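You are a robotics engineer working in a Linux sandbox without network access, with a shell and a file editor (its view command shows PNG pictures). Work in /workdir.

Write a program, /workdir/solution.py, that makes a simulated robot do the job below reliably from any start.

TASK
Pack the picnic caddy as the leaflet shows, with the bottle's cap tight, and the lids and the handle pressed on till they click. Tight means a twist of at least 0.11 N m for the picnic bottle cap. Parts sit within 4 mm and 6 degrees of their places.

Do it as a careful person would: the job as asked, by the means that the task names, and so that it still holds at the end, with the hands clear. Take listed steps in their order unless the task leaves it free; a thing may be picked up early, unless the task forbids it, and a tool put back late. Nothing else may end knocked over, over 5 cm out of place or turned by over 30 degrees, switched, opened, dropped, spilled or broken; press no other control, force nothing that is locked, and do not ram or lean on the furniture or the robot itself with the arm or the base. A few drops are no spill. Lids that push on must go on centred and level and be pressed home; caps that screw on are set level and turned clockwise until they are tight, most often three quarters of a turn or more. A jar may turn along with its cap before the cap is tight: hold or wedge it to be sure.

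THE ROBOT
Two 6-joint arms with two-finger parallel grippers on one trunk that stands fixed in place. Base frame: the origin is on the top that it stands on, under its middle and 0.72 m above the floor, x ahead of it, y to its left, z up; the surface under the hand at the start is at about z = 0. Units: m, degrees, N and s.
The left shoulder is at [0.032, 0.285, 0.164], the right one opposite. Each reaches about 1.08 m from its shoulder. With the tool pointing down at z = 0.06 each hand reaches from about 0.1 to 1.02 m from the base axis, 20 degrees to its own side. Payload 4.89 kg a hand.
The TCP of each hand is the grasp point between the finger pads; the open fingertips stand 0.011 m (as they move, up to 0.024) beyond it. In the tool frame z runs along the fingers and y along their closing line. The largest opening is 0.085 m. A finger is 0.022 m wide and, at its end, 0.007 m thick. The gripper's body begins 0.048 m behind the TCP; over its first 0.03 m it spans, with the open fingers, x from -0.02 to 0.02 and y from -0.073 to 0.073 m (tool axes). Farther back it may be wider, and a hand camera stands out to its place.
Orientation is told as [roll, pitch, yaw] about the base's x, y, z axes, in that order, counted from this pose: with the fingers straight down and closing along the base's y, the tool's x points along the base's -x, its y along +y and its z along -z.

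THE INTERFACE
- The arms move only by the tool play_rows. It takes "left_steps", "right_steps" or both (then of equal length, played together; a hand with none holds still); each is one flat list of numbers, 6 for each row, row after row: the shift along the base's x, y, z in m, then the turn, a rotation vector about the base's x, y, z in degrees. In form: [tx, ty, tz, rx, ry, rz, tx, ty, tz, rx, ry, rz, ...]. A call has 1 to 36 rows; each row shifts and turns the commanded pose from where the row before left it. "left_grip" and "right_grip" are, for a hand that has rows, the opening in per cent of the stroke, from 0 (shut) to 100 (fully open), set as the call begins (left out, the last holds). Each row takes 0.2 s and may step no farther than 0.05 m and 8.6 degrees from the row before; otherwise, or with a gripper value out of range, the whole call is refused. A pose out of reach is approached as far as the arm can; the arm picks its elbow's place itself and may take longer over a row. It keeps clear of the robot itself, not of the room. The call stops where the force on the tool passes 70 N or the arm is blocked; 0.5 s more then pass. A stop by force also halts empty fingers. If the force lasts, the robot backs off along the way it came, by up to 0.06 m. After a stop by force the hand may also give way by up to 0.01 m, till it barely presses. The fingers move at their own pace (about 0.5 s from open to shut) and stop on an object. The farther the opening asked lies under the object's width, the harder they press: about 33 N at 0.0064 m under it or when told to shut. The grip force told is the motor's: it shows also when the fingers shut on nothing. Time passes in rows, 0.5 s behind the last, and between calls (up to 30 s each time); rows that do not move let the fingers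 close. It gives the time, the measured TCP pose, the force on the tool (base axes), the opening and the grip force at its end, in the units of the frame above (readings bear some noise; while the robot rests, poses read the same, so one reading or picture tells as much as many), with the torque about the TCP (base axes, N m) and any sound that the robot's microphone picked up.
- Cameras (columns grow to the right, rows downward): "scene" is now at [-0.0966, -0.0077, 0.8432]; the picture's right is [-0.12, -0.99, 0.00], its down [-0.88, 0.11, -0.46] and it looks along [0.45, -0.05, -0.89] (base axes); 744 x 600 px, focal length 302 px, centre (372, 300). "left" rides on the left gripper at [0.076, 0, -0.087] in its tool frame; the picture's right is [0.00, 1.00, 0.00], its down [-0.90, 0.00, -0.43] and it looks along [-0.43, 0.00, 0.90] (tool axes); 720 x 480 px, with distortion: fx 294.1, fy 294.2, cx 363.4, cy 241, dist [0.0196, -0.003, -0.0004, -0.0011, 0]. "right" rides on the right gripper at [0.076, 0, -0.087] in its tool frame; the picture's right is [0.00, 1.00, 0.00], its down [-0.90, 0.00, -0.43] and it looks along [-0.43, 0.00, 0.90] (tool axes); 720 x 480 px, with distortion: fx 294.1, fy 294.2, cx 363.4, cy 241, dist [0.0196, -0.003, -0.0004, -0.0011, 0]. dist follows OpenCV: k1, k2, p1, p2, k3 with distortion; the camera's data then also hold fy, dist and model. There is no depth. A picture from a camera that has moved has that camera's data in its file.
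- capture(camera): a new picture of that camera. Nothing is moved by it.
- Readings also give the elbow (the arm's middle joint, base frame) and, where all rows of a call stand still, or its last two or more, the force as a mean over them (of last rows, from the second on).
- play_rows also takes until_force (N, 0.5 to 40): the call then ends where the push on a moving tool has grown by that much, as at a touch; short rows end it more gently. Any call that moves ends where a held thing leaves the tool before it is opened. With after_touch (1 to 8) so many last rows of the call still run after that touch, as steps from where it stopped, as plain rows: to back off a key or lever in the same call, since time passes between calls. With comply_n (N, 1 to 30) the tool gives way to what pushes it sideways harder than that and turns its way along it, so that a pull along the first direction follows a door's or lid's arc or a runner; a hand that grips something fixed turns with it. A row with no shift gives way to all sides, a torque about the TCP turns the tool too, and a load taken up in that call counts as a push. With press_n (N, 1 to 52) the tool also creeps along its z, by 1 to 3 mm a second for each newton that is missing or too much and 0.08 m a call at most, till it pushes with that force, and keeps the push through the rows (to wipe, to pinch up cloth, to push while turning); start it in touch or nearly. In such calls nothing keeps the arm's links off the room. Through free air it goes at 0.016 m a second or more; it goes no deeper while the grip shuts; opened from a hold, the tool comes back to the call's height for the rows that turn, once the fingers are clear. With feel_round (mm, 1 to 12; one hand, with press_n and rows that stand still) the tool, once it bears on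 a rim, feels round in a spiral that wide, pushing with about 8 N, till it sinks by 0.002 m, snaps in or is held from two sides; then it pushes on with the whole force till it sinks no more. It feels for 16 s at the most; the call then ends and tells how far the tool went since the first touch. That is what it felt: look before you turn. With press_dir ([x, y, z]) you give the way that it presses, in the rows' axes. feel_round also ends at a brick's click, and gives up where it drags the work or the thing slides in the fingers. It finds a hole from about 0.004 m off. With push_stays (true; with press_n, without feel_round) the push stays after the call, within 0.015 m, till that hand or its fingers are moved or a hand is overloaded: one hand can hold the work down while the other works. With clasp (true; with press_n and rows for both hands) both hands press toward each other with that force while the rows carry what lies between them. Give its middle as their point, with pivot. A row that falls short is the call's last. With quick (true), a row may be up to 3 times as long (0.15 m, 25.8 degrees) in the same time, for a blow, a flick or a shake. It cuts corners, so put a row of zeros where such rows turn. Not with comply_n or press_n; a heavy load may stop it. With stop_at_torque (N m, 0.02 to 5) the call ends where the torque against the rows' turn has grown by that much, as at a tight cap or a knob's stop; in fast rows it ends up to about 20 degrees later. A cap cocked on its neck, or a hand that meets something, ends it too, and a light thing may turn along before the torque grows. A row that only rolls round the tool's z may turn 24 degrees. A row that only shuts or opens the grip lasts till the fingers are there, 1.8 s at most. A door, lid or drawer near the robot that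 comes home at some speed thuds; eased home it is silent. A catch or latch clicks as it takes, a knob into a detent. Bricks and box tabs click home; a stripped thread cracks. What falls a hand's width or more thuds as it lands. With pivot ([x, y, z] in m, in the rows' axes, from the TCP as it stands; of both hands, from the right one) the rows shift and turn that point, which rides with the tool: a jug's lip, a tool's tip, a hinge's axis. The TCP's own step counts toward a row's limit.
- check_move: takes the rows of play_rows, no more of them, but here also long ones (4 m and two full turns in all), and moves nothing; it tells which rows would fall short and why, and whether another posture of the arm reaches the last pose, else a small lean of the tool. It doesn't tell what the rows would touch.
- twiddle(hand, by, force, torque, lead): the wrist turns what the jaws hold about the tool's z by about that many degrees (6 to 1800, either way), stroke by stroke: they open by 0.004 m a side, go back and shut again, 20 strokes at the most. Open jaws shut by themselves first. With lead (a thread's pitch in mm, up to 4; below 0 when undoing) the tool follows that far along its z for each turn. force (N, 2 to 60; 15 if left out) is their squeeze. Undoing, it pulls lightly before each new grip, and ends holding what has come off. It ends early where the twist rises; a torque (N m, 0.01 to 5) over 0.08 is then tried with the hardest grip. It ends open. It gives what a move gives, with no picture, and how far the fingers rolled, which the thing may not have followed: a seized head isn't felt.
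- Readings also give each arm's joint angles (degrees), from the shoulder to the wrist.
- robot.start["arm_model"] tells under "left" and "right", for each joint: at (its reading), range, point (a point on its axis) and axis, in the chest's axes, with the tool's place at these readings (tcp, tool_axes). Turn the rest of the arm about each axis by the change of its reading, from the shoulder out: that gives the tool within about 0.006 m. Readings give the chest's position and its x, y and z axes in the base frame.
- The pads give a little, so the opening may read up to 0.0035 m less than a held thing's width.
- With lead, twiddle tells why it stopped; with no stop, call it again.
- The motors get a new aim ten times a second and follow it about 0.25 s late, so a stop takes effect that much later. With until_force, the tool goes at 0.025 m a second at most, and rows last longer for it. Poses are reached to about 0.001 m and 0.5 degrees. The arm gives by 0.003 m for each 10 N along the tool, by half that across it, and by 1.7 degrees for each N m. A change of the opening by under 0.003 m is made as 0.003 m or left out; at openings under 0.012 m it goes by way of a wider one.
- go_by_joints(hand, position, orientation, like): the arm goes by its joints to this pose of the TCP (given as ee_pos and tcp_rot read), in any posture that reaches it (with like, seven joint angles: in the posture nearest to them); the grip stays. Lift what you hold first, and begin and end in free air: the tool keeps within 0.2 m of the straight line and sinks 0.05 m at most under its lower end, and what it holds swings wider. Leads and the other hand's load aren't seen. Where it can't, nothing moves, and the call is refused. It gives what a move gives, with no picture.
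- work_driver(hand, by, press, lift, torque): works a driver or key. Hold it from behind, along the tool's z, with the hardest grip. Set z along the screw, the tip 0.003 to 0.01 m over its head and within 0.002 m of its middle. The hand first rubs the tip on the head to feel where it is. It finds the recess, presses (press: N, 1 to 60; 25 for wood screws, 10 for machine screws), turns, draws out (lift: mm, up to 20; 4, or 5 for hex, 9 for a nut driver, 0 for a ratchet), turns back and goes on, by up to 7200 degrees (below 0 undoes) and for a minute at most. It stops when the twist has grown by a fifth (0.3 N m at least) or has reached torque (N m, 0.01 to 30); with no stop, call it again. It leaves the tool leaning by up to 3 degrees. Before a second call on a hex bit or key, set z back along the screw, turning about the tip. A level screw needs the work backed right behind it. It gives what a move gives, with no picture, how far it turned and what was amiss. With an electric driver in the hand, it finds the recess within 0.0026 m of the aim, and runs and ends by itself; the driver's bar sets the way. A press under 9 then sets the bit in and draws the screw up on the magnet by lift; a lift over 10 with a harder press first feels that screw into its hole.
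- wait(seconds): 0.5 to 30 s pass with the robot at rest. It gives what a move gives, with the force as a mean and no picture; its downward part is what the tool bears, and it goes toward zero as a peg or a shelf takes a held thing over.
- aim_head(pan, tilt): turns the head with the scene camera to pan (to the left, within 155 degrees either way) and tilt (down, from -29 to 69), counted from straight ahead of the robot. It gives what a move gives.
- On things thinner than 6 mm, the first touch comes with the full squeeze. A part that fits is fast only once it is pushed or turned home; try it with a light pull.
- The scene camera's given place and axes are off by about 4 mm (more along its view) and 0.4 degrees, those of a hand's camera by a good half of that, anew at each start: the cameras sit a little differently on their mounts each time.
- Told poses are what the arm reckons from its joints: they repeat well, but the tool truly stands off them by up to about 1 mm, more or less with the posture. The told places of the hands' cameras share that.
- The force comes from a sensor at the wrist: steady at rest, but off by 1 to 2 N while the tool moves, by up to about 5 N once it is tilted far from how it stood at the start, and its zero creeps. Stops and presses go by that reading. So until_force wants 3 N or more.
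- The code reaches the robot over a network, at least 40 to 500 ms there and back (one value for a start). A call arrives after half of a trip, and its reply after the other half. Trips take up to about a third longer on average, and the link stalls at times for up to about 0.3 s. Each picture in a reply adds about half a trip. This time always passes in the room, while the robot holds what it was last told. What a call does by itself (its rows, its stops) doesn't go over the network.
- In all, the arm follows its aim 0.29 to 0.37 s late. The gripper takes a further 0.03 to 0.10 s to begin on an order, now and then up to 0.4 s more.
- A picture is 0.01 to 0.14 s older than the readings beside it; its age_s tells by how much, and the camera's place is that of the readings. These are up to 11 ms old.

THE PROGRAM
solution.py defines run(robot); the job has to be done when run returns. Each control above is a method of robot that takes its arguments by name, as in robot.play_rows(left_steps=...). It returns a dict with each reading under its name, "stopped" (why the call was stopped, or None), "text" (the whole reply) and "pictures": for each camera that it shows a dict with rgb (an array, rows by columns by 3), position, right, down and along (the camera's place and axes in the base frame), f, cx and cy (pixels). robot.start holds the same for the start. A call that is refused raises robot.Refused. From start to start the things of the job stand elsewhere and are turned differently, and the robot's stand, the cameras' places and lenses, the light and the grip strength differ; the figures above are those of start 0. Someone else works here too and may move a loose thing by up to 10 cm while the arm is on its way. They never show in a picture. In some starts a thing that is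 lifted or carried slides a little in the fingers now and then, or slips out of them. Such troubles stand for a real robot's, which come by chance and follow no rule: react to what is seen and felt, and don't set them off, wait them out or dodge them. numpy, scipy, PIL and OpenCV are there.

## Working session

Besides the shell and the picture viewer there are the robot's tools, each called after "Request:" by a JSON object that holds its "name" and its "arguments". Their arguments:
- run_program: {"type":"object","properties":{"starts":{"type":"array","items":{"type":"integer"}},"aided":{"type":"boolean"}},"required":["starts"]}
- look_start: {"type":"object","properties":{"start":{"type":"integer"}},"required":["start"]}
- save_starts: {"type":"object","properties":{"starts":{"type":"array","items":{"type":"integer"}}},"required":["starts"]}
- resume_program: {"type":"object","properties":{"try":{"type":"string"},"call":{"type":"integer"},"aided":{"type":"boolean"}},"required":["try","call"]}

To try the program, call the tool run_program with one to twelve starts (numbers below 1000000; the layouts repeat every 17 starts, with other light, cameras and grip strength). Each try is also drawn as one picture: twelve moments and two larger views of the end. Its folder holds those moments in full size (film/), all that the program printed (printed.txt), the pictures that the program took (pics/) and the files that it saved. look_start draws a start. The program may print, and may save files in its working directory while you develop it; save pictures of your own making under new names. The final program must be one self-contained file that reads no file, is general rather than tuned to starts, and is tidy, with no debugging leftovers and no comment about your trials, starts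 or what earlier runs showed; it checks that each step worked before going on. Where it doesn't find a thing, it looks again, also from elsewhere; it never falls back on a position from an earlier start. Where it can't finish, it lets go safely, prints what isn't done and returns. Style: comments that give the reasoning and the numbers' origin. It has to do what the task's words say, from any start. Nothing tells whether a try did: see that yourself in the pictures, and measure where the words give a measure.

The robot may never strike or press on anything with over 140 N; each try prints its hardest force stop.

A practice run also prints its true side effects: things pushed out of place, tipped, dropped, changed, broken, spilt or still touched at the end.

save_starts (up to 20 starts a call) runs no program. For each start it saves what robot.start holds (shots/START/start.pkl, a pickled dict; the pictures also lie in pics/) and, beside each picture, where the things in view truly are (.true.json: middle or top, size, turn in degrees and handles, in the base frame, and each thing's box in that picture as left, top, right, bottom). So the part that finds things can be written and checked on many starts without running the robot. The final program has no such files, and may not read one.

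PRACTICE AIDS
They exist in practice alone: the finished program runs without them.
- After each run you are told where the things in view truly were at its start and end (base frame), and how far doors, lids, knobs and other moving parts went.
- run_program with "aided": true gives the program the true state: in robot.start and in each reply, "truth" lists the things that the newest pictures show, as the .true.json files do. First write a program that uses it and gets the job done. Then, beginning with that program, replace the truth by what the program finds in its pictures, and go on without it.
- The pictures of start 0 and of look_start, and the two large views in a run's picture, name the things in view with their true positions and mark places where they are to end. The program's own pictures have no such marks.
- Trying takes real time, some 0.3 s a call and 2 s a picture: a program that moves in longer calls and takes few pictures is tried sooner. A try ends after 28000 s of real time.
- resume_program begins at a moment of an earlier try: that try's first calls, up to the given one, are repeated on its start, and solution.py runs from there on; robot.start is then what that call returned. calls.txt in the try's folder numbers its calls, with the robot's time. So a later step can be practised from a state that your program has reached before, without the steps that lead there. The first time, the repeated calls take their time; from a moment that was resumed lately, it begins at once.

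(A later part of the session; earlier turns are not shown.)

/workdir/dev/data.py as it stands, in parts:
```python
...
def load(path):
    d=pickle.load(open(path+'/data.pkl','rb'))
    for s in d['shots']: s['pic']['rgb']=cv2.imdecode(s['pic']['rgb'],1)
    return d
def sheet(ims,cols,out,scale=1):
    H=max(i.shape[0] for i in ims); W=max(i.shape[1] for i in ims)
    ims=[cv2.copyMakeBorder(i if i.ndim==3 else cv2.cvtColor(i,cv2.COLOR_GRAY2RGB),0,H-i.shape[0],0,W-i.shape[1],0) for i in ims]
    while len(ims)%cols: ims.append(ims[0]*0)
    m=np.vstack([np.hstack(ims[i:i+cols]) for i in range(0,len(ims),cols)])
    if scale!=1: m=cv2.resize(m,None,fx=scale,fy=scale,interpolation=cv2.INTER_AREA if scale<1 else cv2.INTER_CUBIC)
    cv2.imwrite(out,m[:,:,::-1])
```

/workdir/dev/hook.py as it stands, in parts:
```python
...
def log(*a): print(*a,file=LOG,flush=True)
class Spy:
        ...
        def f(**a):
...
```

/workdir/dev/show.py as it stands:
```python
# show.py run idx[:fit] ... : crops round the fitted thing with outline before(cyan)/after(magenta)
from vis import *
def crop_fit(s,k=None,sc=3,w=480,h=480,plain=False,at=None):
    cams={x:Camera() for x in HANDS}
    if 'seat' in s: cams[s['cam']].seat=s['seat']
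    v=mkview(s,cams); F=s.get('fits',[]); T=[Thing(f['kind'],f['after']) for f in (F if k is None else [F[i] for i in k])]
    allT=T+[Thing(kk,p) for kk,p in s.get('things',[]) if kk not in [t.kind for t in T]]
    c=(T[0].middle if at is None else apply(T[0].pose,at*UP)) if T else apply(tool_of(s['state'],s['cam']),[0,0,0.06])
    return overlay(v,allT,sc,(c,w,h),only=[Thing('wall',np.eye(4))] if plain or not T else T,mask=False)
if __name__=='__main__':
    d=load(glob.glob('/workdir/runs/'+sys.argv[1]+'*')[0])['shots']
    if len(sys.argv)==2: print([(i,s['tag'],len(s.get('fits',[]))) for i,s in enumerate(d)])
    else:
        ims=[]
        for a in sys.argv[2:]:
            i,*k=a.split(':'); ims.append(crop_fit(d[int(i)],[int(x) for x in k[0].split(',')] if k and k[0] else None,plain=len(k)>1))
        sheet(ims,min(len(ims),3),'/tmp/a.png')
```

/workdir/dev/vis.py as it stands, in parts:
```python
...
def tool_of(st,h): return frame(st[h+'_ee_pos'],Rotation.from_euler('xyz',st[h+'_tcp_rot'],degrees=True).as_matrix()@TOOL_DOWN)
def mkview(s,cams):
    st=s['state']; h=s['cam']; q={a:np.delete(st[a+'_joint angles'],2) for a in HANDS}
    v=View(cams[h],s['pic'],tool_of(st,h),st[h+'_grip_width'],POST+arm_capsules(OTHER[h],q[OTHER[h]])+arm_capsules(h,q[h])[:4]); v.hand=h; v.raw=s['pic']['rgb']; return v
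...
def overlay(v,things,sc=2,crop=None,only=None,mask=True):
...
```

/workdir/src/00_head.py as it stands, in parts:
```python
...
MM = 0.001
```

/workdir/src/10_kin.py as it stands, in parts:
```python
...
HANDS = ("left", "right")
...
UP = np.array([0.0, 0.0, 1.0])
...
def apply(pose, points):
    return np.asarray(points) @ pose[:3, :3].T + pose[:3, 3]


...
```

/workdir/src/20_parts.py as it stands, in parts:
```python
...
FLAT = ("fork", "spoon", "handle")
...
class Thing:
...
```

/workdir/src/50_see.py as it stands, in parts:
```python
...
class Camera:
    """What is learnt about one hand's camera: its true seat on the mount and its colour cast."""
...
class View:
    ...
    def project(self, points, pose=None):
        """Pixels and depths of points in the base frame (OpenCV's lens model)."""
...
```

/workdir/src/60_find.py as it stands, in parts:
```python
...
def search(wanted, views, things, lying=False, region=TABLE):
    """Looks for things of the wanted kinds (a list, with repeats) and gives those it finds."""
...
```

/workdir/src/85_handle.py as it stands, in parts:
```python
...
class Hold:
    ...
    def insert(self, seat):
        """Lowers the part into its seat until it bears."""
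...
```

```bash
cd /workdir && cat dev/vis.py dev/lib.py dev/data.py | head -80; python - <<'E'
import pickle
d=pickle.load(open('/workdir/runs/019_start7/data.pkl','rb'))['shots']
for i in (122,123,124,125,126,127,129,130,131):
    s=d[i]; p=s['pic']; print(i,s['state']['right_ee_pos'],s['state']['right_tcp_rot'],s['state']['right_joint angles'],p['position'],p['along'],p.get('age_s'))
E
```

```text
from lib import *
def tool_of(st,h): return frame(st[h+'_ee_pos'],Rotation.from_euler('xyz',st[h+'_tcp_rot'],degrees=True).as_matrix()@TOOL_DOWN)
def mkview(s,cams):
    st=s['state']; h=s['cam']; q={a:np.delete(st[a+'_joint angles'],2) for a in HANDS}
    v=View(cams[h],s['pic'],tool_of(st,h),st[h+'_grip_width'],POST+arm_capsules(OTHER[h],q[OTHER[h]])+arm_capsules(h,q[h])[:4]); v.hand=h; v.raw=s['pic']['rgb']; return v
def survey_views(i):
    cams={h:Camera() for h in HANDS}
    return [mkview(s,cams) for s in load(RUNS[i])['shots'] if s['tag']=='survey' and s['cam']!='scene']
def overlay(v,things,sc=2,crop=None,only=None,mask=True):
    im=np.clip(v.rgb*130,0,255).astype(np.uint8)
    if mask: im[v.free_depth<5]=im[v.free_depth<5]*0.7+[0,0,50]
    im=cv2.resize(im,None,fx=sc,fy=sc,interpolation=cv2.INTER_CUBIC)
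    for t in (only or things):
        if t.kind not in COLOUR_OF: continue
        P,px,n,seen=(a[0] for a in drawn(v,t.kind,t.pose[None]))
        if seen.sum(): seen[seen]=~hidden(apply(t.pose,P[seen]),v.pose[:3,3],things)
        for p,m in zip(px[seen],n[seen]):
            a=(p+0.5)*sc-0.5; cv2.line(im,(a*16).astype(int),((a+4*m)*16).astype(int),(255,0,255),1,cv2.LINE_AA,4)
    if crop is not None:
        c,w,h=crop; p=(v.project(np.array(c))[0]*sc).astype(int); x=np.clip(p[0]-w//2,0,im.shape[1]-w); y=np.clip(p[1]-h//2,0,im.shape[0]-h); im=im[y:y+h,x:x+w]
    return im
if __name__=='__main__':
    i=int(sys.argv[1]); V=survey_views(i); T=true_things(truth(i)); C=[t for t in T if t.kind=='caddy'][0]
    for h in HANDS:
        t0=time.time(); P,s,n=fit(C,[v for v in V if v.hand==h],T,[10,10,0,0,0,3],(8,4,2,1.5),calibrate=True); print(h,P[:3,3],yaw_of(P),s,n,time.time()-t0)
    for t in T:
        if t.kind in COLOUR_OF:
            t0=time.time(); P,s,n=fit(t,V,T,[5,5,0,0,0,3]); r=rough_scores(t.kind,P[None],V,1.5,1)[0]
            print(f'{t.kind:12s}',(P[:3,3]-t.pose[:3,3])*1000,f'{wrap(yaw_of(P)-yaw_of(t.pose)):.1f} share {s:.2f} n {n} rough {r:.2f} t {time.time()-t0:.2f}'); t.pose=P
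    sheet([overlay(V[k],T) for k in (1,4)],1,'/tmp/a.png')
import sys,glob,time; sys.path.insert(0,'/workdir/dev')
for _f in sorted(glob.glob('/workdir/src/*.py')): exec(compile(open(_f).read(),_f,'exec'))
from data import *
from layouts import RUNS,KIND,truth
import pickle
np.set_printoptions(precision=3,suppress=True,linewidth=170)
def true_things(T):
    out=[]
    for t in T:
        k={'box':'gift box'}.get(t['kind'],t['kind']); c=np.array(t['centre'])
        R=rot_z(t['yaw'])
        if t['tilt']>45: R=rot_z(t['yaw']-90)@rot_y(90)
        th=Thing(k,frame(c,R)); th.pose=frame(c-R[:,2]*th.height/2,R); out.append(th)
        if k in FLAT: out.append(Thing('rack',frame(c*[1,1,0],R)))
    return out
import pickle,cv2,numpy as np,glob
def load(path):
    d=pickle.load(open(path+'/data.pkl','rb'))
    for s in d['shots']: s['pic']['rgb']=cv2.imdecode(s['pic']['rgb'],1)
    return d
def sheet(ims,cols,out,scale=1):
    H=max(i.shape[0] for i in ims); W=max(i.shape[1] for i in ims)
    ims=[cv2.copyMakeBorder(i if i.ndim==3 else cv2.cvtColor(i,cv2.COLOR_GRAY2RGB),0,H-i.shape[0],0,W-i.shape[1],0) for i in ims]
    while len(ims)%cols: ims.append(ims[0]*0)
    m=np.vstack([np.hstack(ims[i:i+cols]) for i in range(0,len(ims),cols)])
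    if scale!=1: m=cv2.resize(m,None,fx=scale,fy=scale,interpolation=cv2.INTER_AREA if scale<1 else cv2.INTER_CUBIC)
    cv2.imwrite(out,m[:,:,::-1])
122 [0.3131, -0.0276, 0.301] [0.6, -9.2, -4.9] [44.0, -8.1, 0.0, 106.3, 104.7, 96.5, 48.5] [ 0.2249 -0.0213  0.3751] [ 0.5659 -0.0387 -0.8236] 0.102
123 [0.3124, -0.0274, 0.2611] [0.6, -8.7, -4.9] [43.8, -6.9, 0.0, 111.2, 110.5, 96.1, 48.4] [ 0.2248 -0.021   0.3354] [ 0.559  -0.0379 -0.8284] 0.106
124 [0.3126, -0.0271, 0.2453] [0.7, -8.2, -4.9] [43.6, -6.3, 0.0, 112.8, 112.5, 95.7, 48.2] [ 0.2253 -0.0213  0.3208] [ 0.5519 -0.0361 -0.8332] 0.118
125 [0.3122, -0.0275, 0.3011] [0.7, -8.2, -4.9] [43.6, -8.0, 0.0, 106.0, 103.9, 95.7, 48.2] [ 0.2251 -0.0213  0.3766] [ 0.5515 -0.0364 -0.8333] 0.121
126 [0.3123, -0.0275, 0.2604] [0.5, -9.1, -4.9] [44.1, -6.9, 0.0, 111.4, 110.8, 96.5, 48.6] [ 0.2241 -0.0211  0.3345] [ 0.5652 -0.0399 -0.824 ] 0.105
127 [0.3123, -0.0276, 0.2456] [0.5, -9.1, -4.9] [44.1, -6.4, 0.0, 113.1, 113.1, 96.5, 48.6] [ 0.224  -0.0212  0.3198] [ 0.5654 -0.0398 -0.8239] 0.117
129 [0.3119, -0.0305, 0.3003] [0.4, -9.2, -4.8] [43.8, -8.5, 0.0, 106.7, 104.7, 96.6, 48.2] [ 0.2237 -0.0245  0.3742] [ 0.5656 -0.0396 -0.8237] 0.104
130 [0.3127, -0.0279, 0.2603] [0.4, -9.1, -3.8] [44.0, -7.0, 0.0, 111.5, 110.9, 96.5, 47.4] [ 0.2243 -0.0233  0.3344] [ 0.5657 -0.0308 -0.824 ] 0.108
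131 [0.3129, -0.028, 0.2444] [0.2, -8.3, -3.1] [43.6, -6.2, 0.0, 113.0, 112.7, 95.9, 46.4] [ 0.2256 -0.0242  0.3195] [ 0.5549 -0.0252 -0.8316] 0.102
```

```bash
cd /workdir && cat > /tmp/x.py <<'E'
import re,sys
for s in (2,3,6,7):
    L=open(f'/workdir/runs/019_start{s}/log.txt').read().split('== ')
    print('--',s)
    for b in L[1:]:
        name=b.split('\n')[0]
        if not re.search('lid|cap$',name) or 'tighten' in name: continue
        print(name, re.findall('plan (\w+)',b))
        for l in b.split('\n'):
            if re.match(r'\s+(fit (?!caddy)|short)',l): print('  ',re.sub(' +',' ',l).replace('[ ','[')[:120].replace(' r=[0. 0. 0.]',''))
E
python /tmp/x.py 2>/dev/null | awk '!/share=0.[0-4]/' | sed 's/ r=\[[^]]*\]//; s/ n=[0-9]*//; s/share=//' | head -150
```

```text
-- 2
pack the cap ['left']
    fit cap d=[0.18 0.31 0. ] 0.74 err=[1.9 -0.4 -0.5]
    fit cap d=[-0.21 0.05 0. ] 0.77 err=[1.7 -0.4 -0.5]
    fit cap d=[-1.36 0.13 0.04] 0.74 err=[1.1 -1.1 -0.4]
    fit cap d=[-2.09 0.12 0.98] 0.83 err=[1.4 -1.8 -1.4]
    short [0.29 0.16 0.06]
    fit cap d=[-0.2 0.44 -0.07] 0.84 err=[0.8 -1.1 -1. ]
pack the small lid ['left']
    fit small lid d=[0.24 -0.45 0. ] 0.55 err=[1.4 -1.6 -0.5]
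    fit small lid d=[-0.12 -0.04 0. ] 0.53 err=[1.3 -1.7 -0.5]
    fit small lid d=[1.11 0.98 0.12] 0.56 err=[1.1 -0.4 -0.4]
    fit small lid d=[-1.64 1.18 2.76] 0.59 err=[-0.7 -2.5 -3. ]
    short [0.39 -0.3 9.7 ]
    fit small lid d=[-0.84 0.84 1.76] 0.60 err=[0.2 -1.2 -1.5]
    short [-0.08 0.33 10.24]
    short [0.58 0.23 0.1 ]
pack the medium lid ['right']
    fit medium lid d=[0.09 0.59 0. ] 0.69 err=[1.2 -1.1 -0.5]
    fit medium lid d=[-0.1 0.18 0. ] 0.70 err=[1.1 -0.9 -0.5]
    fit medium lid d=[-2.16 0.83 -0.01] 0.64 err=[1.1 0.3 -0.3]
    fit medium lid d=[-2.07 0.82 -0.21] 0.63 err=[1. 0.4 -0.1]
    short [0.36 -0.01 1.16]
    fit medium lid d=[-0.73 0.36 -0.07] 0.63 err=[1.7 0.1 -0.2]
pack the large lid ['right']
    fit large lid d=[-0.01 0.69 0. ] 0.67 err=[1.8 -0.7 -0.5]
    fit large lid d=[0.03 -0.2 0. ] 0.70 err=[1.8 -0.9 -0.5]
    fit large lid d=[-0.27 -0.46 0.17] 0.59 err=[0.4 -0.7 0.1]
    fit large lid d=[-1.17 -0.55 0.94] 0.79 err=[0.4 0.2 -0.6]
-- 3
pack the cap ['right']
    fit cap d=[-0.59 -0.48 0. ] 0.89 err=[0.7 -0.2 -0.5]
    fit cap d=[0.15 0.09 0. ] 0.86 err=[0.8 -0.1 -0.5]
    fit cap d=[0.41 -0.44 0.05] 0.63 err=[0.5 0.2 -0.1]
    fit cap d=[-0.27 -0.82 1.19] 0.80 err=[0.8 0.9 -1.3]
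    short [-0.15 0.27 -0.1 ]
    fit cap d=[-0.2 0.69 -0.06] 0.76 err=[0.4 0. -0.6]
pack the small lid ['left']
    fit small lid d=[0.46 -0.32 0. ] 0.75 err=[1.3 -0.6 -0.5]
    fit small lid d=[-0.01 -0.17 0. ] 0.74 err=[1.3 -0.7 -0.5]
    fit small lid d=[0.22 -1.31 0.06] 0.58 err=[0.5 0.2 0.1]
    fit small lid d=[0.03 -1.41 0.32] 0.70 err=[0.7 0.3 -0.1]
    short [0.09 -0.29 0.85]
    fit small lid d=[1.54 0.77 -0.09] 0.64 err=[0.8 -0.3 -0.2]
pack the medium lid ['right']
    fit medium lid d=[-0.15 -0.03 0. ] 0.62 err=[0.3 -0.1 -0.5]
    fit medium lid d=[0.02 0.06 0. ] 0.63 err=[0.3 -0.1 -0.5]
    fit medium lid d=[-0.36 -1.02 0.01] 0.59 err=[0.3 0.9 -0.1]
    fit medium lid d=[-0.88 -1.11 0.82] 0.62 err=[-0.1 1.2 -0.9]
    short [0.32 0.05 0.59]
pack the large lid ['right']
    fit large lid d=[-0.32 0.17 0. ] 0.69 err=[0.8 0.7 -0.5]
    fit large lid d=[-0.14 0.11 0. ] 0.66 err=[0.6 0.8 -0.5]
    fit large lid d=[0.24 -1.24 0.1 ] 0.61 err=[0.5 0.3 -0.5]
    fit large lid d=[-0.27 -0.89 1.17] 0.75 err=[0.1 0.7 -1.6]
-- 6
pack the cap ['right']
    fit cap d=[-0.7 -0.05 0. ] 0.76 err=[-0.6 0.8 -0.5]
    fit cap d=[-0.04 -0.13 0. ] 0.76 err=[-0.6 0.7 -0.5]
    fit cap d=[0.62 -0.09 0.06] 0.61 err=[0.5 0.6 -0.5]
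    fit cap d=[-0.6 -0.2 1.38] 0.76 err=[-0.6 1.1 -1.8]
    fit bottle d=[1.09 0.58 0.01] 0.57 err=[-2.1 1.4 -0.5]
    short [0.28 0.38 0.19]
    fit cap d=[-0.42 0.62 -0.04] 0.73 err=[-1.1 0.9 -0.9]
pack the small lid ['left']
    fit small lid d=[0.15 0.47 0. ] 0.70 err=[-0.2 0.6 -0.5]
    fit small lid d=[0.11 0.11 0. ] 0.64 err=[-0.1 0.7 -0.5]
    fit small lid d=[1.44 -0.45 0.09] 0.52 err=[1.1 1.3 -0.2]
    fit small lid d=[-0.1 -0.18 1.21] 0.64 err=[0. 0.2 -1.3]
    short [0.05 -0.42 1.27]
pack the medium lid ['left']
    fit medium lid d=[1.06 0.1 0. ] 0.72 err=[1.4 0.6 -0.5]
    fit medium lid d=[0.23 0.14 0. ] 0.70 err=[1.6 0.7 -0.5]
    fit medium lid d=[0.32 0.13 0.11] 0.58 err=[1.5 1. -0.1]
    fit medium lid d=[-2.08 0.27 2.09] 0.66 err=[-0.3 -0.6 -2.1]
    short [-0.11 -0.07 10.37]
    fit medium lid d=[-0.05 0.16 0.08] 0.60 err=[0.6 1.4 -0.3]
    fit medium lid d=[-2.02 0.24 1.5 ] 0.65 err=[-0.9 0.1 -1.7]
    short [0.11 0.26 9.8 ]
    short [1.83 0.78 -0.19]
pack the large lid ['left']
    fit large lid d=[0.61 0.81 0. ] 0.71 err=[0.5 1.5 -0.5]
    fit large lid d=[0.2 -0. 0. ] 0.69 err=[0.7 1.5 -0.5]
    fit large lid d=[-0.58 -0.1 0.12] 0.55 err=[1.1 1.1 -0.4]
    fit large lid d=[-1.34 -0.13 1.36] 0.70 err=[0.4 0.8 -1.7]
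    short [0.63 -0.38 1.07]
-- 7
pack the cap ['right']
    fit cap d=[1.38 0.56 0. ] 0.78 err=[-0.9 -0.1 -0.5]
    fit cap d=[0.36 -0.01 0. ] 0.77 err=[-0.6 -0.2 -0.5]
    fit cap d=[0.21 0.24 0.07] 0.60 err=[-0.4 -0.4 0.4]
    fit cap d=[-1.13 0.23 1.22] 0.78 err=[-1.6 0.2 -0.7]
    fit bottle d=[0.72 -0.73 0.01] 0.56 err=[-1.9 -0.3 -0.5]
    short [0.14 -0.28 12.69]
    fit cap d=[0.17 0.11 0.06] 0.66 err=[0. -0.6 -0.9]
    fit cap d=[-0.74 0.11 0.8 ] 0.80 err=[-0.8 -0.2 -1.6]
    fit bottle d=[-0.08 0.03 -0. ] 0.55 err=[-1.7 -0.3 -0.7]
    short [0.5 0.78 12.26]
    short [2.82 1.01 11.9 ]
    fit cap d=[-0.49 0.03 0.04] 0.71 err=[-0.1 -0.1 -1.2]
    fit cap d=[-0.93 0.04 0.38] 0.74 err=[-0.5 0.1 -1.5]
    fit bottle d=[-0.29 -0.7 0.01] 0.54 err=[-2. -0.7 -0.7]
    short [-0.7 0.13 11.66]
    short [2.82 0.91 11.5 ]
    fit cap d=[-0.73 0.1 0.1 ] 0.74 err=[-0.7 -0.6 -0.7]
    fit cap d=[-1.19 0.12 0.33] 0.76 err=[-1.1 -0.4 -0.9]
    fit bottle d=[-0.1 -0.22 -0. ] 0.56 err=[-2.2 -0.4 -0.5]
    short [-0.32 0.01 12.25]
    short [0.35 -0.1 -0.2 ]
    fit cap d=[0.18 1.01 -0.07] 0.79 err=[-1.2 -0.5 -1.1]
pack the small lid ['left']
    fit small lid d=[1.6 0.52 0. ] 0.59 err=[0. -0.6 -0.5]
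    fit small lid d=[-0.24 -0.27 0. ] 0.55 err=[-0.2 -0.9 -0.5]
    fit small lid d=[-1.73 -0.35 2.24] 0.77 err=[1.7 -2. -2. ]
    short [0.01 -0.04 -0.6 ]
    fit small lid d=[-0.43 -0.11 -0.02] 0.53 err=[0.3 -0.7 -0.6]
pack the medium lid ['right']
    fit medium lid d=[0.57 -0.21 0. ] 0.62 err=[-1.1 -0.7 -0.5]
    fit medium lid d=[0.7 0.04 0. ] 0.62 err=[-0.4 -0.6 -0.5]
    fit medium lid d=[-1. -0.06 1.42] 0.71 err=[0.8 -1. -1. ]
    short [-0.39 0.04 1.13]
    fit medium lid d=[-0.22 0.79 -0.03] 0.58 err=[0.6 -1.2 -1.4]
pack the large lid ['right']
    fit large lid d=[0.42 0.02 0. ] 0.62 err=[-0.2 -0.6 -0.5]
    fit large lid d=[0.23 0.29 0. ] 0.66 err=[0.1 -0.3 -0.5]
    fit large lid d=[0.61 -0.49 0.13] 0.50 err=[-0.4 -1.4 0.3]
    fit large lid d=[-0.44 -0.45 1.52] 0.77 err=[-0.4 -0.3 -1.1]
    short [0.48 -0.32 0.91]
    fit large lid d=[-0.57 -0.36 -0.12] 0.68 err=[-0.4 -0.5 -1.5]
```

```bash
cd /workdir && cat build.py; ls dev; grep -n "== pack the cap" -A75 runs/019_start7/log.txt | grep -v "off \[" | cut -c1-230 | sed 's/  */ /g' | tail -42; ./sm 019
```

```text
import glob,sys,pickle,base64
s=''.join(open(f).read() for f in sorted(glob.glob('/workdir/src/*.py')))
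a=sys.argv[1:]; st=[f for f in a if f.endswith('.pkl')]
if a:
    if st:
        b=open(st[0],'rb').read(); print('call',pickle.loads(b)['n']); s+=f'\nimport pickle,base64\nRESUME=pickle.loads(base64.b64decode({base64.b64encode(b)!r}))\n'
    else: s+='\nRESUME=None\n'
for f in a:
    if f not in st: s+='\n\n'+open('/workdir/dev/'+f).read()
open('/workdir/solution.py','w').write(s); compile(s,'solution.py','exec'); print(len(s.split('\n')),'lines')
base0.py
col.py
collect0.py
data.py
ed.py
exp1.py
exp2.py
exp3.py
exp4.py
hook.py
kin.py
layouts.py
leaf.py
lib.py
look.py
meas0.py
meas1.py
polar.py
run_close.py
run_servo.py
run_survey.py
show.py
t_dbg.py
t_false.py
t_find.py
t_flat.py
t_hand.py
t_plan.py
t_shape.py
vis.py
138- fit caddy d=[ 0.07 -0.57 -0.01] r=[ 0. 0. -0.03] share=0.85 n=138 err=[-0.9 -1. -0.4]
139- fit bottle d=[ 0.72 -0.73 0.01] r=[ 0.05 0.02 -0. ] share=0.56 n=90 err=[-1.9 -0.3 -0.5]
140-#99 t=227 play_ r n=8 {'until_force': 8} p=[390.7 -73.5 213.8] F=[0.3 0.6 0.8] T=[-0.09 0.08 0.01] w=40.8/34 
142-#100 capture right shot30
143- fit caddy d=[ 0.03 0.23 -0.09] r=[ 0. 0. -0.02] share=0.86 n=138 err=[-0.9 -1.2 -0.5]
144-#101 t=229 play_ r n=4 {'until_force': 8} p=[390.8 -74.3 205.3] F=[0.2 0.4 0.9] T=[-0.07 0.06 0.02] w=40.8/34 
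146-#102 t=231 play_ r n=14 {'until_force': 4} p=[391.2 -74.5 200.2] F=[ 0.2 -0.1 1.2] T=[-0.03 0.05 0.02] w=40.8/34 STOP stopped in row 6 (right hand): the force on the tool changed 
147- short [ 0.14 -0.28 12.69]
148-#103 capture right shot31
149- true [('bottle', [0.393, -0.074, 0.089], 78.0, 0, [0.006, 0.172]), ('cap', [0.391, -0.074, 0.183], 48.0, 0, [0.172, 0.193])]
150-#104 t=234 play_ r n=8 p=[391. -74.4 255.4] F=[0.4 0.4 0. ] T=[-0.08 0.08 0.02] w=40.8/34 
152-#105 capture right shot32
153- fit cap d=[0.17 0.11 0.06] r=[-0. 0.02 -0. ] share=0.66 n=37 err=[ 0. -0.6 -0.9]
154- fit cap d=[-0.74 0.11 0.8 ] r=[ 0. 1.48 -0. ] share=0.80 n=38 err=[-0.8 -0.2 -1.6]
155- fit caddy d=[-0.1 -0.2 -0.1] r=[0. 0. 0.03] share=0.86 n=139 err=[-0.8 -1. -0.6]
156- fit bottle d=[-0.08 0.03 -0. ] r=[ 0.02 -0.01 -0. ] share=0.55 n=93 err=[-1.7 -0.3 -0.7]
157-#106 t=237 play_ r n=8 {'until_force': 8} p=[391.2 -74.3 215.4] F=[0.2 0.7 0.9] T=[-0.11 0.05 0.03] w=40.8/34 
159-#107 capture right shot33
160- fit caddy d=[ 0.03 -0.02 -0.05] r=[ 0. 0. -0.03] share=0.85 n=138 err=[-0.9 -1. -0.7]
161-#108 t=239 play_ r n=5 {'until_force': 8} p=[391.6 -73.7 205.8] F=[0.4 0.6 0.3] T=[-0.08 0.07 0.02] w=40.8/34 
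163-#109 t=241 play_ r n=14 {'until_force': 4} p=[391.7 -73.3 200.3] F=[0.3 0.9 1.7] T=[-0.12 0.07 0.04] w=40.8/34 STOP stopped in row 6 (right hand): the force on the tool changed 
164- short [ 0.5 0.78 12.26]
165-#110 capture right shot34
166- true [('bottle', [0.393, -0.074, 0.089], 78.0, 0, [0.006, 0.172]), ('cap', [0.392, -0.073, 0.183], 48.0, 0, [0.172, 0.193])]
167-#111 t=259 play_ r n=3 {'press_n': 10, 'press_dir': [0, 0, -1], 'feel_round': 3} p=[394. -73. 200.2] F=[-0.2 0.2 7.6] T=[-0.24 0.11 0.02] w=40.8/34 {'the right tool went since the first touch': [0.0025, 0.0002, 0.0002]}
168- short [ 2.82 1.01 11.9 ]
169-#112 capture right shot35
170- true [('bottle', [0.394, -0.074, 0.089], 77.0, 1, [0.006, 0.173]), ('cap', [0.394, -0.072, 0.183], 47.0, 0, [0.172, 0.193])]
171-#113 t=262 play_ r n=8 p=[393.4 -73.1 255.3] F=[ 1.2 0.3 -0.1] T=[-0.04 0.17 0.02] w=40.8/34 
173-#114 capture right shot36
174- fit cap d=[-0.49 0.03 0.04] r=[-0. 0. -0.] share=0.71 n=38 err=[-0.1 -0.1 -1.2]
175- fit cap d=[-0.93 0.04 0.38] r=[ 0. 0.8 -0. ] share=0.74 n=37 err=[-0.5 0.1 -1.5]
176- fit caddy d=[-0.08 0.07 0.05] r=[0. 0. 0.] share=0.87 n=137 err=[-0.8 -1.1 -0.6]
177- fit bottle d=[-0.29 -0.7 0.01] r=[ 0.06 -0.03 0. ] share=0.54 n=90 err=[-2. -0.7 -0.7]
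178-#115 t=265 play_ r n=8 {'until_force': 8} p=[391.3 -73.7 215. ] F=[0.6 0.9 1.1] T=[-0.13 0.12 0.02] w=40.8/34 
180-#116 capture right shot37
181- fit caddy d=[ 0.09 -0.04 0.11] r=[0. 0. 0.] share=0.85 n=141 err=[-0.9 -1. -0.5]
182-#117 t=268 play_ r n=4 {'until_force': 8} p=[390.4 -73.4 206.4] F=[1.2 0.5 1.2] T=[-0.1 0.19 0.02] w=40.8/34 
184-#118 t=270 play_ r n=14 {'until_force': 4} p=[390.7 -73.4 200.1] F=[0.6 0. 2.2] T=[-0.02 0.11 0.03] w=40.8/34 STOP stopped in row 6 (right hand): the force on the tool changed 
185- short [-0.7 0.13 11.66]
186-#119 capture right shot38
187- true [('bottle', [0.393, -0.073, 0.089], 77.0, 0, [0.006, 0.172]), ('cap', [0.391, -0.073, 0.182], 49.0, 0, [0.172, 0.193])]
-- runs/019_start2
bottle <r0> z0;cap <l0> z0;tighten the cap <r0> turned 724 sank -6.0 T-0.01];beaker <l0> z0;beaker <r0> z0;spoon <r0> z30 z0;fork <r0> z30 z30 FEEL z0;small tub <r0> z0;medium tub <l0> z0;large tub <l0> z0;small lid <l0> z10 z10 FEEL (snap@10) z0;medium lid <r0> z1 (snap@25);large lid <r0> !!the large tub is not where it was;large tub !!there is no way to carry the large lid to its place;large tub !!there is no way to carry the large lid to its place;large tub !!there is no way to carry the large lid to its place;large tub !!there is no way to carry the large lid to its place
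-- runs/019_start3
bottle <r0> z0;cap <r0> z0;tighten the cap <r0> LEFT turned 377 sank -14. T-0.02];beaker <l0> z0;beaker <r20> !!the beaker is not where it was;beaker <r0> z0;spoon <r0> z0;fork <r0> z0;small tub <r0> z0;medium tub <l0> z0;large tub <l0> z0;small lid <l0> z1 (snap@25);medium lid <r0> z1 (snap@15);large lid <r0> !!the large tub is not where it was;large tub !!there is no way to carry the large lid to its place;large tub !!there is no way to carry the large lid to its place;large tub !!there is no way to carry the large lid to its place;large tub !!there is no way to carry the large lid to its place
-- runs/019_start6
bottle <r0> z0;cap <r0> z0;tighten the cap <r0> turned 739 sank -11. T0.01];beaker <r0> z0;beaker <l0> z0;spoon <r0> z0;fork <r0> z0;small tub <r0> z0;medium tub <r0> z0;large tub <l0> z1;small lid <l0> z1 (snap@15);medium lid <l0> z10 z10 FEEL (snap@10) z0;large lid <l0> z1 (snap@25);handle <r10> z3 (snap@25)
-- runs/019_start7
bottle <r0> z0;cap <r0> z13 z12 FEEL z12 z12 FEEL z12 z12 FEEL z0;tighten the cap <r0> turned 749 sank -11. T0.02];beaker <l0> z0;beaker <r0> z1;spoon <r0> z1;fork <r0> z0;small tub <l0> z0;medium tub <l0> z1;large tub <r0> z1;small lid <l0> z-1 (snap@25);medium lid <r0> z1 (snap@25);large lid <r0> z1 (snap@25);handle <r10> z29 z30 FEEL z29 z29 FEEL z29 z29 FEEL z29 !!the handle does not go into its place;handle z29 z30 FEEL z29 z29 FEEL z29 z30 FEEL z29 !!the handle does not go into its place;handle z29 z29 FEEL z29 z31 FEEL z29 z28 FEEL z29 !!the handle does not go into its place;handle z36 z30 FEEL z29 z24 FEEL z29 z29 FEEL z29 !!the handle does not go into its place
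```

```bash
cd /workdir/dev && export OMP_NUM_THREADS=1 OPENBLAS_NUM_THREADS=1 && cat > /tmp/s.py <<'E'
import sys; sys.path.insert(0,'/workdir/dev')
from show import *
d=load('/workdir/runs/019_start7')['shots']
ims=[]
for i in (122,123,124,127):
    s=d[i]; cams={x:Camera() for x in HANDS}; cams['right'].seat=d[122]['seat']; v=mkview(s,cams)
    H=[f for f in d[122]['fits'] if f['kind']=='handle'][0]['after']
    within=np.linalg.inv(tool_of(d[122]['state'],'right'))@H
    P=tool_of(s['state'],'right')@within
    C=[f for f in d[122]['fits'] if f['kind']=='caddy'][0]['after']
    T=[Thing('handle',P),Thing('caddy',C)]
    ims.append(overlay(v,T,7,(P[:3,3]+[0,0,0.03],480,640),only=T if i in(122,) else [Thing('wall',np.eye(4))],mask=False))
sheet(ims,4,'/tmp/a.png',0.8)
E
python /tmp/s.py
```

```text
(no output)
```

View /tmp/a.png

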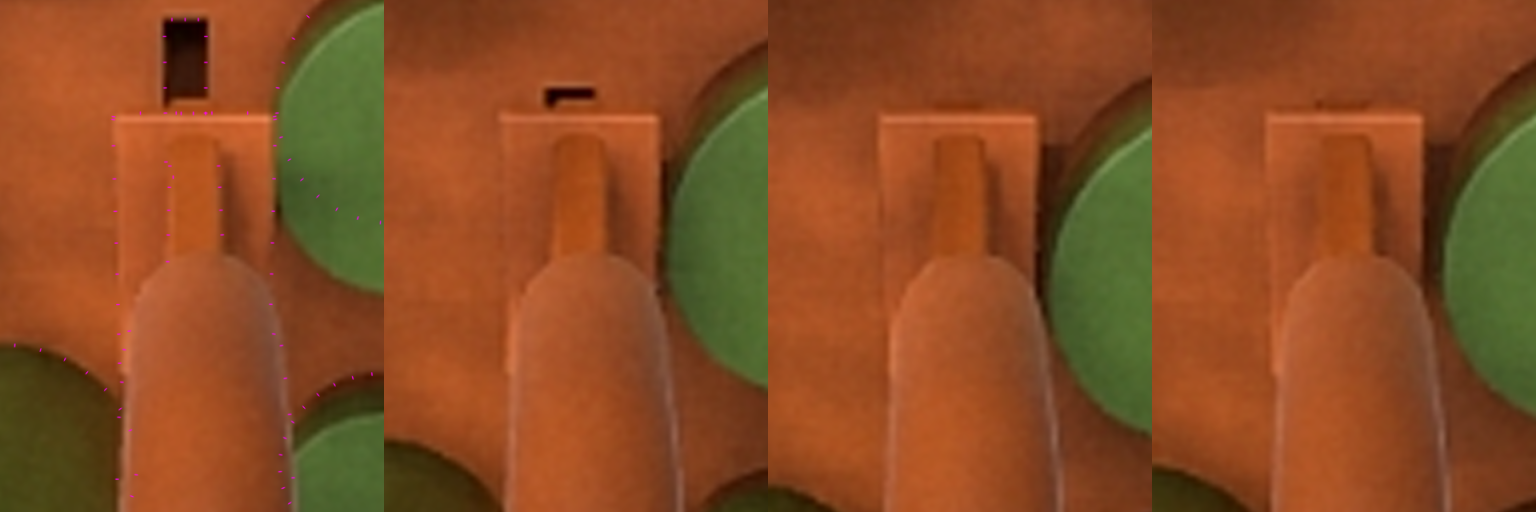

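```bash
cd /workdir/dev && export OMP_NUM_THREADS=1 OPENBLAS_NUM_THREADS=1 && cat > t_tips0.py <<'E'
from vis import *
out={}
for r in ('016_start15','019_start2','019_start3','019_start6','019_start7'):
    d=load('/workdir/runs/'+r)['shots']
    for h in HANDS:
        S=[s for s in d if s['cam']==h and s['state'][h+'_grip_width']>0.0845]
        seats=[s['seat'] for s in d if s['cam']==h and 'seat' in s and s['tag']]
        if not seats: continue
        med=np.median([s['pic']['rgb'] for s in S[:15]],axis=0).astype(np.uint8)
        s=dict(S[0],pic=dict(S[0]['pic'],rgb=med))
        out[r,h]=dict(s=s,seat=seats[-1],some=S[:12])
        print(r,h,len(S),[x['state'][h+'_grip_width'] for x in S[:6]],seats[-1][:3,3]*1000,Rotation.from_matrix(seats[-1][:3,:3]).as_rotvec(degrees=True))
pickle.dump(out,open('/tmp/tips.pkl','wb'))
ims=[]
for key in list(out)[2:5]:
    o=out[key]; cams={x:Camera() for x in HANDS}; cams[key[1]].seat=o['seat']; v=mkview(o['s'],cams); T=tool_of(o['s']['state'],key[1])
    for sg in (-1,1):
        sc=6; im=cv2.resize(v.raw,None,fx=sc,fy=sc,interpolation=cv2.INTER_CUBIC); im=(255*(im/255)**0.6).astype(np.uint8)
        for p in itertools.product((-0.011,0.011),(sg*0.0425,sg*0.0495),(0.011,0.005,-0.0265)):
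            a=((v.project(apply(T,p))[0]+0.5)*sc-0.5).astype(int); cv2.circle(im,a,2,(255,0,255),-1)
        c=(v.project(apply(T,[0,sg*0.046,-0.004]))[0]*sc).astype(int)
        ims.append(im[c[1]-250:c[1]+250,c[0]-250:c[0]+250])
sheet(ims,2,'/tmp/a.png')
E
python t_tips0.py
```

```text
016_start15 left 13 [0.0851, 0.0851, 0.0851, 0.0851, 0.0851, 0.0851] [-0.41  -1.465  0.285] [ 0.041  0.047 -0.145]
016_start15 right 18 [0.0848, 0.0848, 0.0848, 0.0848, 0.0848, 0.0848] [ 1.406 -1.168  0.679] [-0.116 -0.299  0.183]
019_start2 left 20 [0.0851, 0.0851, 0.0851, 0.0851, 0.0851, 0.0851] [ 0.902  0.252 -2.162] [0.011 0.068 0.072]
019_start2 right 26 [0.0851, 0.0851, 0.0851, 0.0851, 0.0851, 0.0851] [ 1.716 -0.119  2.527] [-0.071 -0.258 -0.176]
019_start3 left 18 [0.0853, 0.0853, 0.0853, 0.0853, 0.0853, 0.0853] [ 2.184 -0.524 -3.984] [-0.088 -0.104 -0.095]
019_start3 right 34 [0.0853, 0.0853, 0.0853, 0.0853, 0.0853, 0.0853] [-0.377  1.008  0.287] [-0.094  0.037 -0.023]
019_start6 left 20 [0.0851, 0.0851, 0.0851, 0.0851, 0.0851, 0.0851] [1.26  0.976 0.662] [ 0.143  0.398 -0.089]
019_start6 right 28 [0.0851, 0.0851, 0.0851, 0.0851, 0.0851, 0.0851] [-1.463 -0.429 -3.998] [ 0.034  0.206 -0.059]
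019_start7 left 18 [0.0853, 0.0853, 0.0853, 0.0853, 0.0853, 0.0853] [ 0.058 -1.868 -0.797] [-0.04   0.118 -0.186]
019_start7 right 30 [0.0853, 0.0853, 0.0853, 0.0853, 0.0853, 0.0853] [-0.754  0.502  2.109] [-0.031 -0.048 -0.036]
```

View /tmp/a.png

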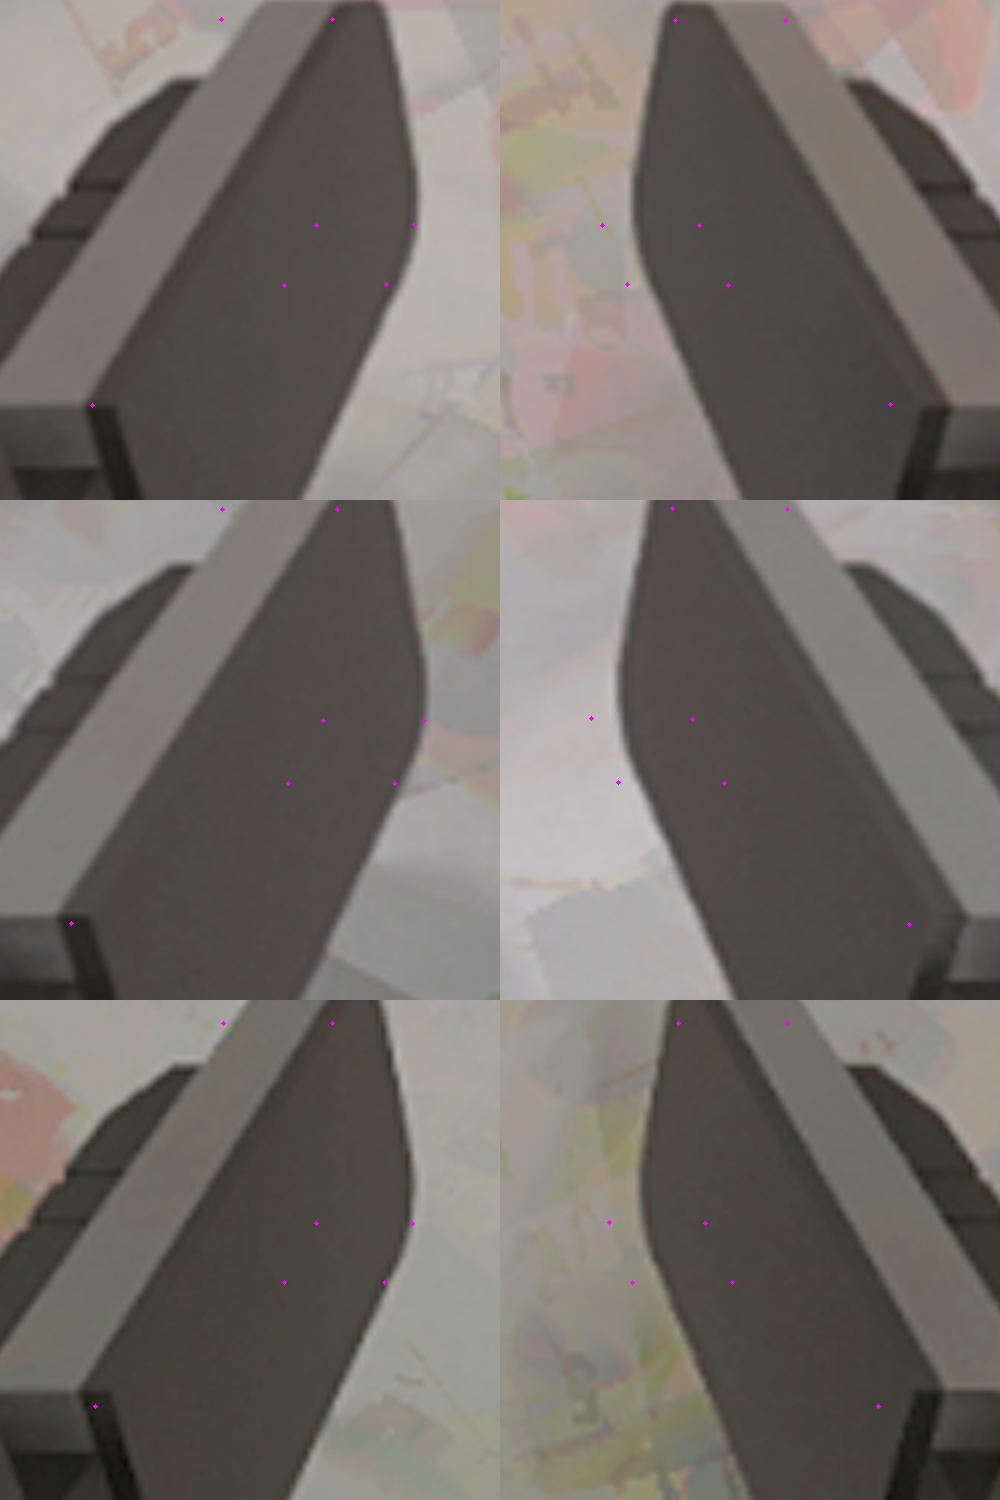

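```bash
cd /workdir/dev && export OMP_NUM_THREADS=1 OPENBLAS_NUM_THREADS=1 && cat > /tmp/s.py <<'E'
import sys; sys.path.insert(0,'/workdir/dev')
from vis import *
for r in ('016_start15','019_start2','019_start3','019_start6','019_start7'):
    d=load('/workdir/runs/'+r)['shots']
    for h in HANDS:
        o=[]
        for s in d:
            if s['cam']==h and s['state'][h+'_finger_force']>10 and s.get('fits') and s['fits'][0]['kind'] not in('caddy',)+FLAT:
                f=s['fits'][0]; T=np.linalg.inv(tool_of(s['state'],h)); top=Thing(f['kind'],f['after']).height
                a=apply(T@f['after'],top*UP)*1000; b=apply(T@f['before'],top*UP)*1000
                o.append(f"{f['kind'][:1]+f['kind'][-3:]} x{b[0]:.1f}>{a[0]:.1f} y{b[1]:.1f}>{a[1]:.1f}")
        print(r,h,' | '.join(o[:9]))
s=d[122]; print({k:v for k,v in s['pic'].items() if k!='rgb'}); T=tool_of(s['state'],'right'); print(apply(np.linalg.inv(T),s['pic']['position'])*1000)
E
python /tmp/s.py
```

```text
016_start15 left stub x0.2>-0.9 y0.6>-0.9 | stub x-5.2>-5.5 y-0.5>-0.7 | stub x-5.2>-5.1 y-0.5>-0.5 | stub x-5.2>-5.1 y-0.5>-1.0 | mtub x-0.4>0.1 y-0.5>-0.4 | mtub x-3.1>-2.9 y0.3>0.4 | mtub x-3.1>-2.5 y0.3>0.3 | mtub x-3.1>-3.2 y0.3>0.6 | ltub x0.1>-0.4 y-0.4>-0.4
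016_start15 right slid x0.2>-0.4 y0.3>0.2 | slid x0.2>-0.2 y0.3>0.4
019_start2 left ccap x0.3>-1.0 y0.2>0.3 | bker x0.0>-0.2 y-0.2>0.9 | mtub x-0.2>-0.4 y-0.2>1.1 | ltub x0.1>-0.6 y-0.5>1.3 | slid x0.1>1.2 y0.3>1.3 | slid x0.1>1.2 y0.3>1.0
019_start2 right btle x-0.6>0.1 y0.0>0.7 | bker x-0.2>-0.6 y0.2>1.1 | stub x0.0>-0.4 y0.3>0.2 | mlid x0.4>-1.7 y0.1>0.9 | llid x-0.6>-0.8 y0.3>-0.2
019_start3 left bker x0.1>-0.4 y0.2>1.1 | mtub x0.3>0.3 y-0.3>0.2 | ltub x0.4>-0.3 y-0.2>1.2 | slid x0.4>0.6 y0.3>-1.0
019_start3 right btle x0.0>0.8 y0.4>0.8 | ccap x0.3>0.7 y0.3>-0.1 | bker x0.4>-0.9 y-0.0>0.2 | stub x0.3>0.5 y-0.0>-0.5 | mlid x0.1>-0.3 y0.4>-0.6 | llid x-0.2>0.1 y0.3>-0.9
019_start6 left bker x-0.4>-0.5 y0.2>-0.4 | ltub x0.6>0.8 y0.5>-0.7 | slid x-0.6>0.8 y0.2>-0.2 | mlid x-0.1>0.2 y-0.7>-0.5 | mlid x-0.1>-0.2 y-0.7>-0.5 | llid x0.4>-0.1 y-0.7>-0.8
019_start6 right btle x0.2>1.5 y0.1>-0.5 | ccap x-0.3>0.3 y-0.0>-0.1 | bker x0.2>0.2 y-0.1>-0.2 | stub x0.1>-0.1 y0.2>-0.0 | mtub x0.1>0.4 y-0.5>0.0
019_start7 left bker x-0.0>0.0 y-0.1>1.4 | stub x0.7>0.6 y-0.3>0.6 | mtub x-0.4>-0.3 y-0.7>0.1 | slid x0.2>-0.5 y-0.5>-0.5
019_start7 right btle x-0.0>1.7 y0.5>-0.4 | ccap x0.0>0.3 y0.2>0.4 | ccap x0.1>0.2 y0.2>0.3 | ccap x0.1>-0.4 y0.2>0.2 | ccap x0.1>-0.7 y0.2>0.3 | bker x-0.0>-0.9 y0.1>-0.1 | ltub x-0.2>-0.6 y-0.6>-0.3 | mlid x0.1>-0.0 y-0.1>0.4 | llid x-0.1>0.5 y0.4>-0.1
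{'position': array([ 0.225, -0.021,  0.375]), 'right': array([0.084, 0.996, 0.011]), 'down': array([ 0.82 , -0.075,  0.567]), 'along': array([ 0.566, -0.039, -0.824]), 'f': 294.1, 'cx': 363.4, 'cy': 241.0, 'fy': 294.2, 'dist': array([ 0.02 , -0.003, -0.   , -0.001,  0.   ]), 'model': 'radial', 'age_s': 0.102}
[ 75.431  -0.343 -87.291]
```

```bash
cd /workdir/dev && export OMP_NUM_THREADS=1 OPENBLAS_NUM_THREADS=1 && cat > t_tips1.py <<'E'
from vis import *
out=pickle.load(open('/tmp/tips.pkl','rb'))
def peak(t,p,sign):
    g=sign*np.gradient(cv2.GaussianBlur(p[None].astype(np.float32),(0,0),3)[0]); i=g.argmax(); w=np.clip(g-0.5*g[i],0,None)*(abs(t-t[i])<1.0); return (w*t).sum()/w.sum()
ims=[]
for key,o in out.items():
    cams={x:Camera() for x in HANDS}; cams[key[1]].seat=o['seat']; v=mkview(o['s'],cams); T=tool_of(o['s']['state'],key[1])
    y=np.arange(-56,56,0.05); z=np.arange(-34,18,0.05); Y,Z=np.meshgrid(y,z)
    px=v.project(apply(T,np.stack([11+0*Y,Y,Z],-1)*MM))[0].astype(np.float32)
    im=cv2.remap(v.raw.astype(np.float32).mean(2),px,None,cv2.INTER_CUBIC); ims.append(cv2.resize(im,None,fx=.25,fy=.25).clip(0,255).astype(np.uint8))
    r=[]
    for sg in (-1,1):
        m=(sg*y>40)&(sg*y<47); yb=[peak(y[m],im[(z>a)&(z<a+8)].mean(0)[m],sg) for a in(-24,0)]
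        col=im[:,(sg*y>sg*yb[0]+1)&(sg*y<sg*yb[0]+4)].mean(1); m=(z>-30)&(z<-23); zb=peak(z[m],col[m],1)
        col=im[:,(sg*y>sg*yb[0]-1.1)&(sg*y<sg*yb[0]-0.3)].mean(1); m=(z>8)&(z<17); zt=peak(z[m],col[m],1)
        r+=[*yb,zb,zt]
    r=np.array(r); print(key,'mid y',((r[:2]+r[4:6])/2).round(2),'sep',(r[4:6]-r[:2]).round(2),'zb',r[[2,6]].round(2),'zt',r[[3,7]].round(2),'seat',(o['seat'][:3,3]*1000).round(1))
sheet(ims,2,'/tmp/a.png')
E
python t_tips1.py
```

```text
('016_start15', 'left') mid y [-1.23 -1.23] sep [89.5  89.52] zb [-25.83 -25.86] zt [8.64 8.82] seat [-0.4 -1.5  0.3]
('016_start15', 'right') mid y [-0.49 -0.49] sep [87.52 87.5 ] zb [-26.8  -26.82] zt [13.97 10.79] seat [ 1.4 -1.2  0.7]
('019_start2', 'left') mid y [1.19 1.19] sep [88.44 88.39] zb [-26.42 -26.56] zt [8.34 8.23] seat [ 0.9  0.3 -2.2]
('019_start2', 'right') mid y [0.94 0.92] sep [88.86 88.75] zb [-26.03 -25.96] zt [8.4  8.49] seat [ 1.7 -0.1  2.5]
('019_start3', 'left') mid y [1.19 1.16] sep [90.13 90.19] zb [-25.52 -25.38] zt [9.21 9.29] seat [ 2.2 -0.5 -4. ]
('019_start3', 'right') mid y [0.25 0.24] sep [88.92 88.91] zb [-26.43 -26.14] zt [8.46 8.51] seat [-0.4  1.   0.3]
('019_start6', 'left') mid y [-0.19 -0.21] sep [89.62 89.56] zb [-25.47 -25.53] zt [8.88 8.86] seat [1.3 1.  0.7]
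('019_start6', 'right') mid y [-0.25 -0.25] sep [88.23 88.18] zb [-26.67 -26.91] zt [ 8.24 15.09] seat [-1.5 -0.4 -4. ]
('019_start7', 'left') mid y [ 1.44 -1.06] sep [86.28 91.01] zb [-27.88 -27.54] zt [ 9.7  16.02] seat [ 0.1 -1.9 -0.8]
('019_start7', 'right') mid y [0.11 0.11] sep [88.   87.99] zb [-26.49 -26.97] zt [13.78 10.08] seat [-0.8  0.5  2.1]
```

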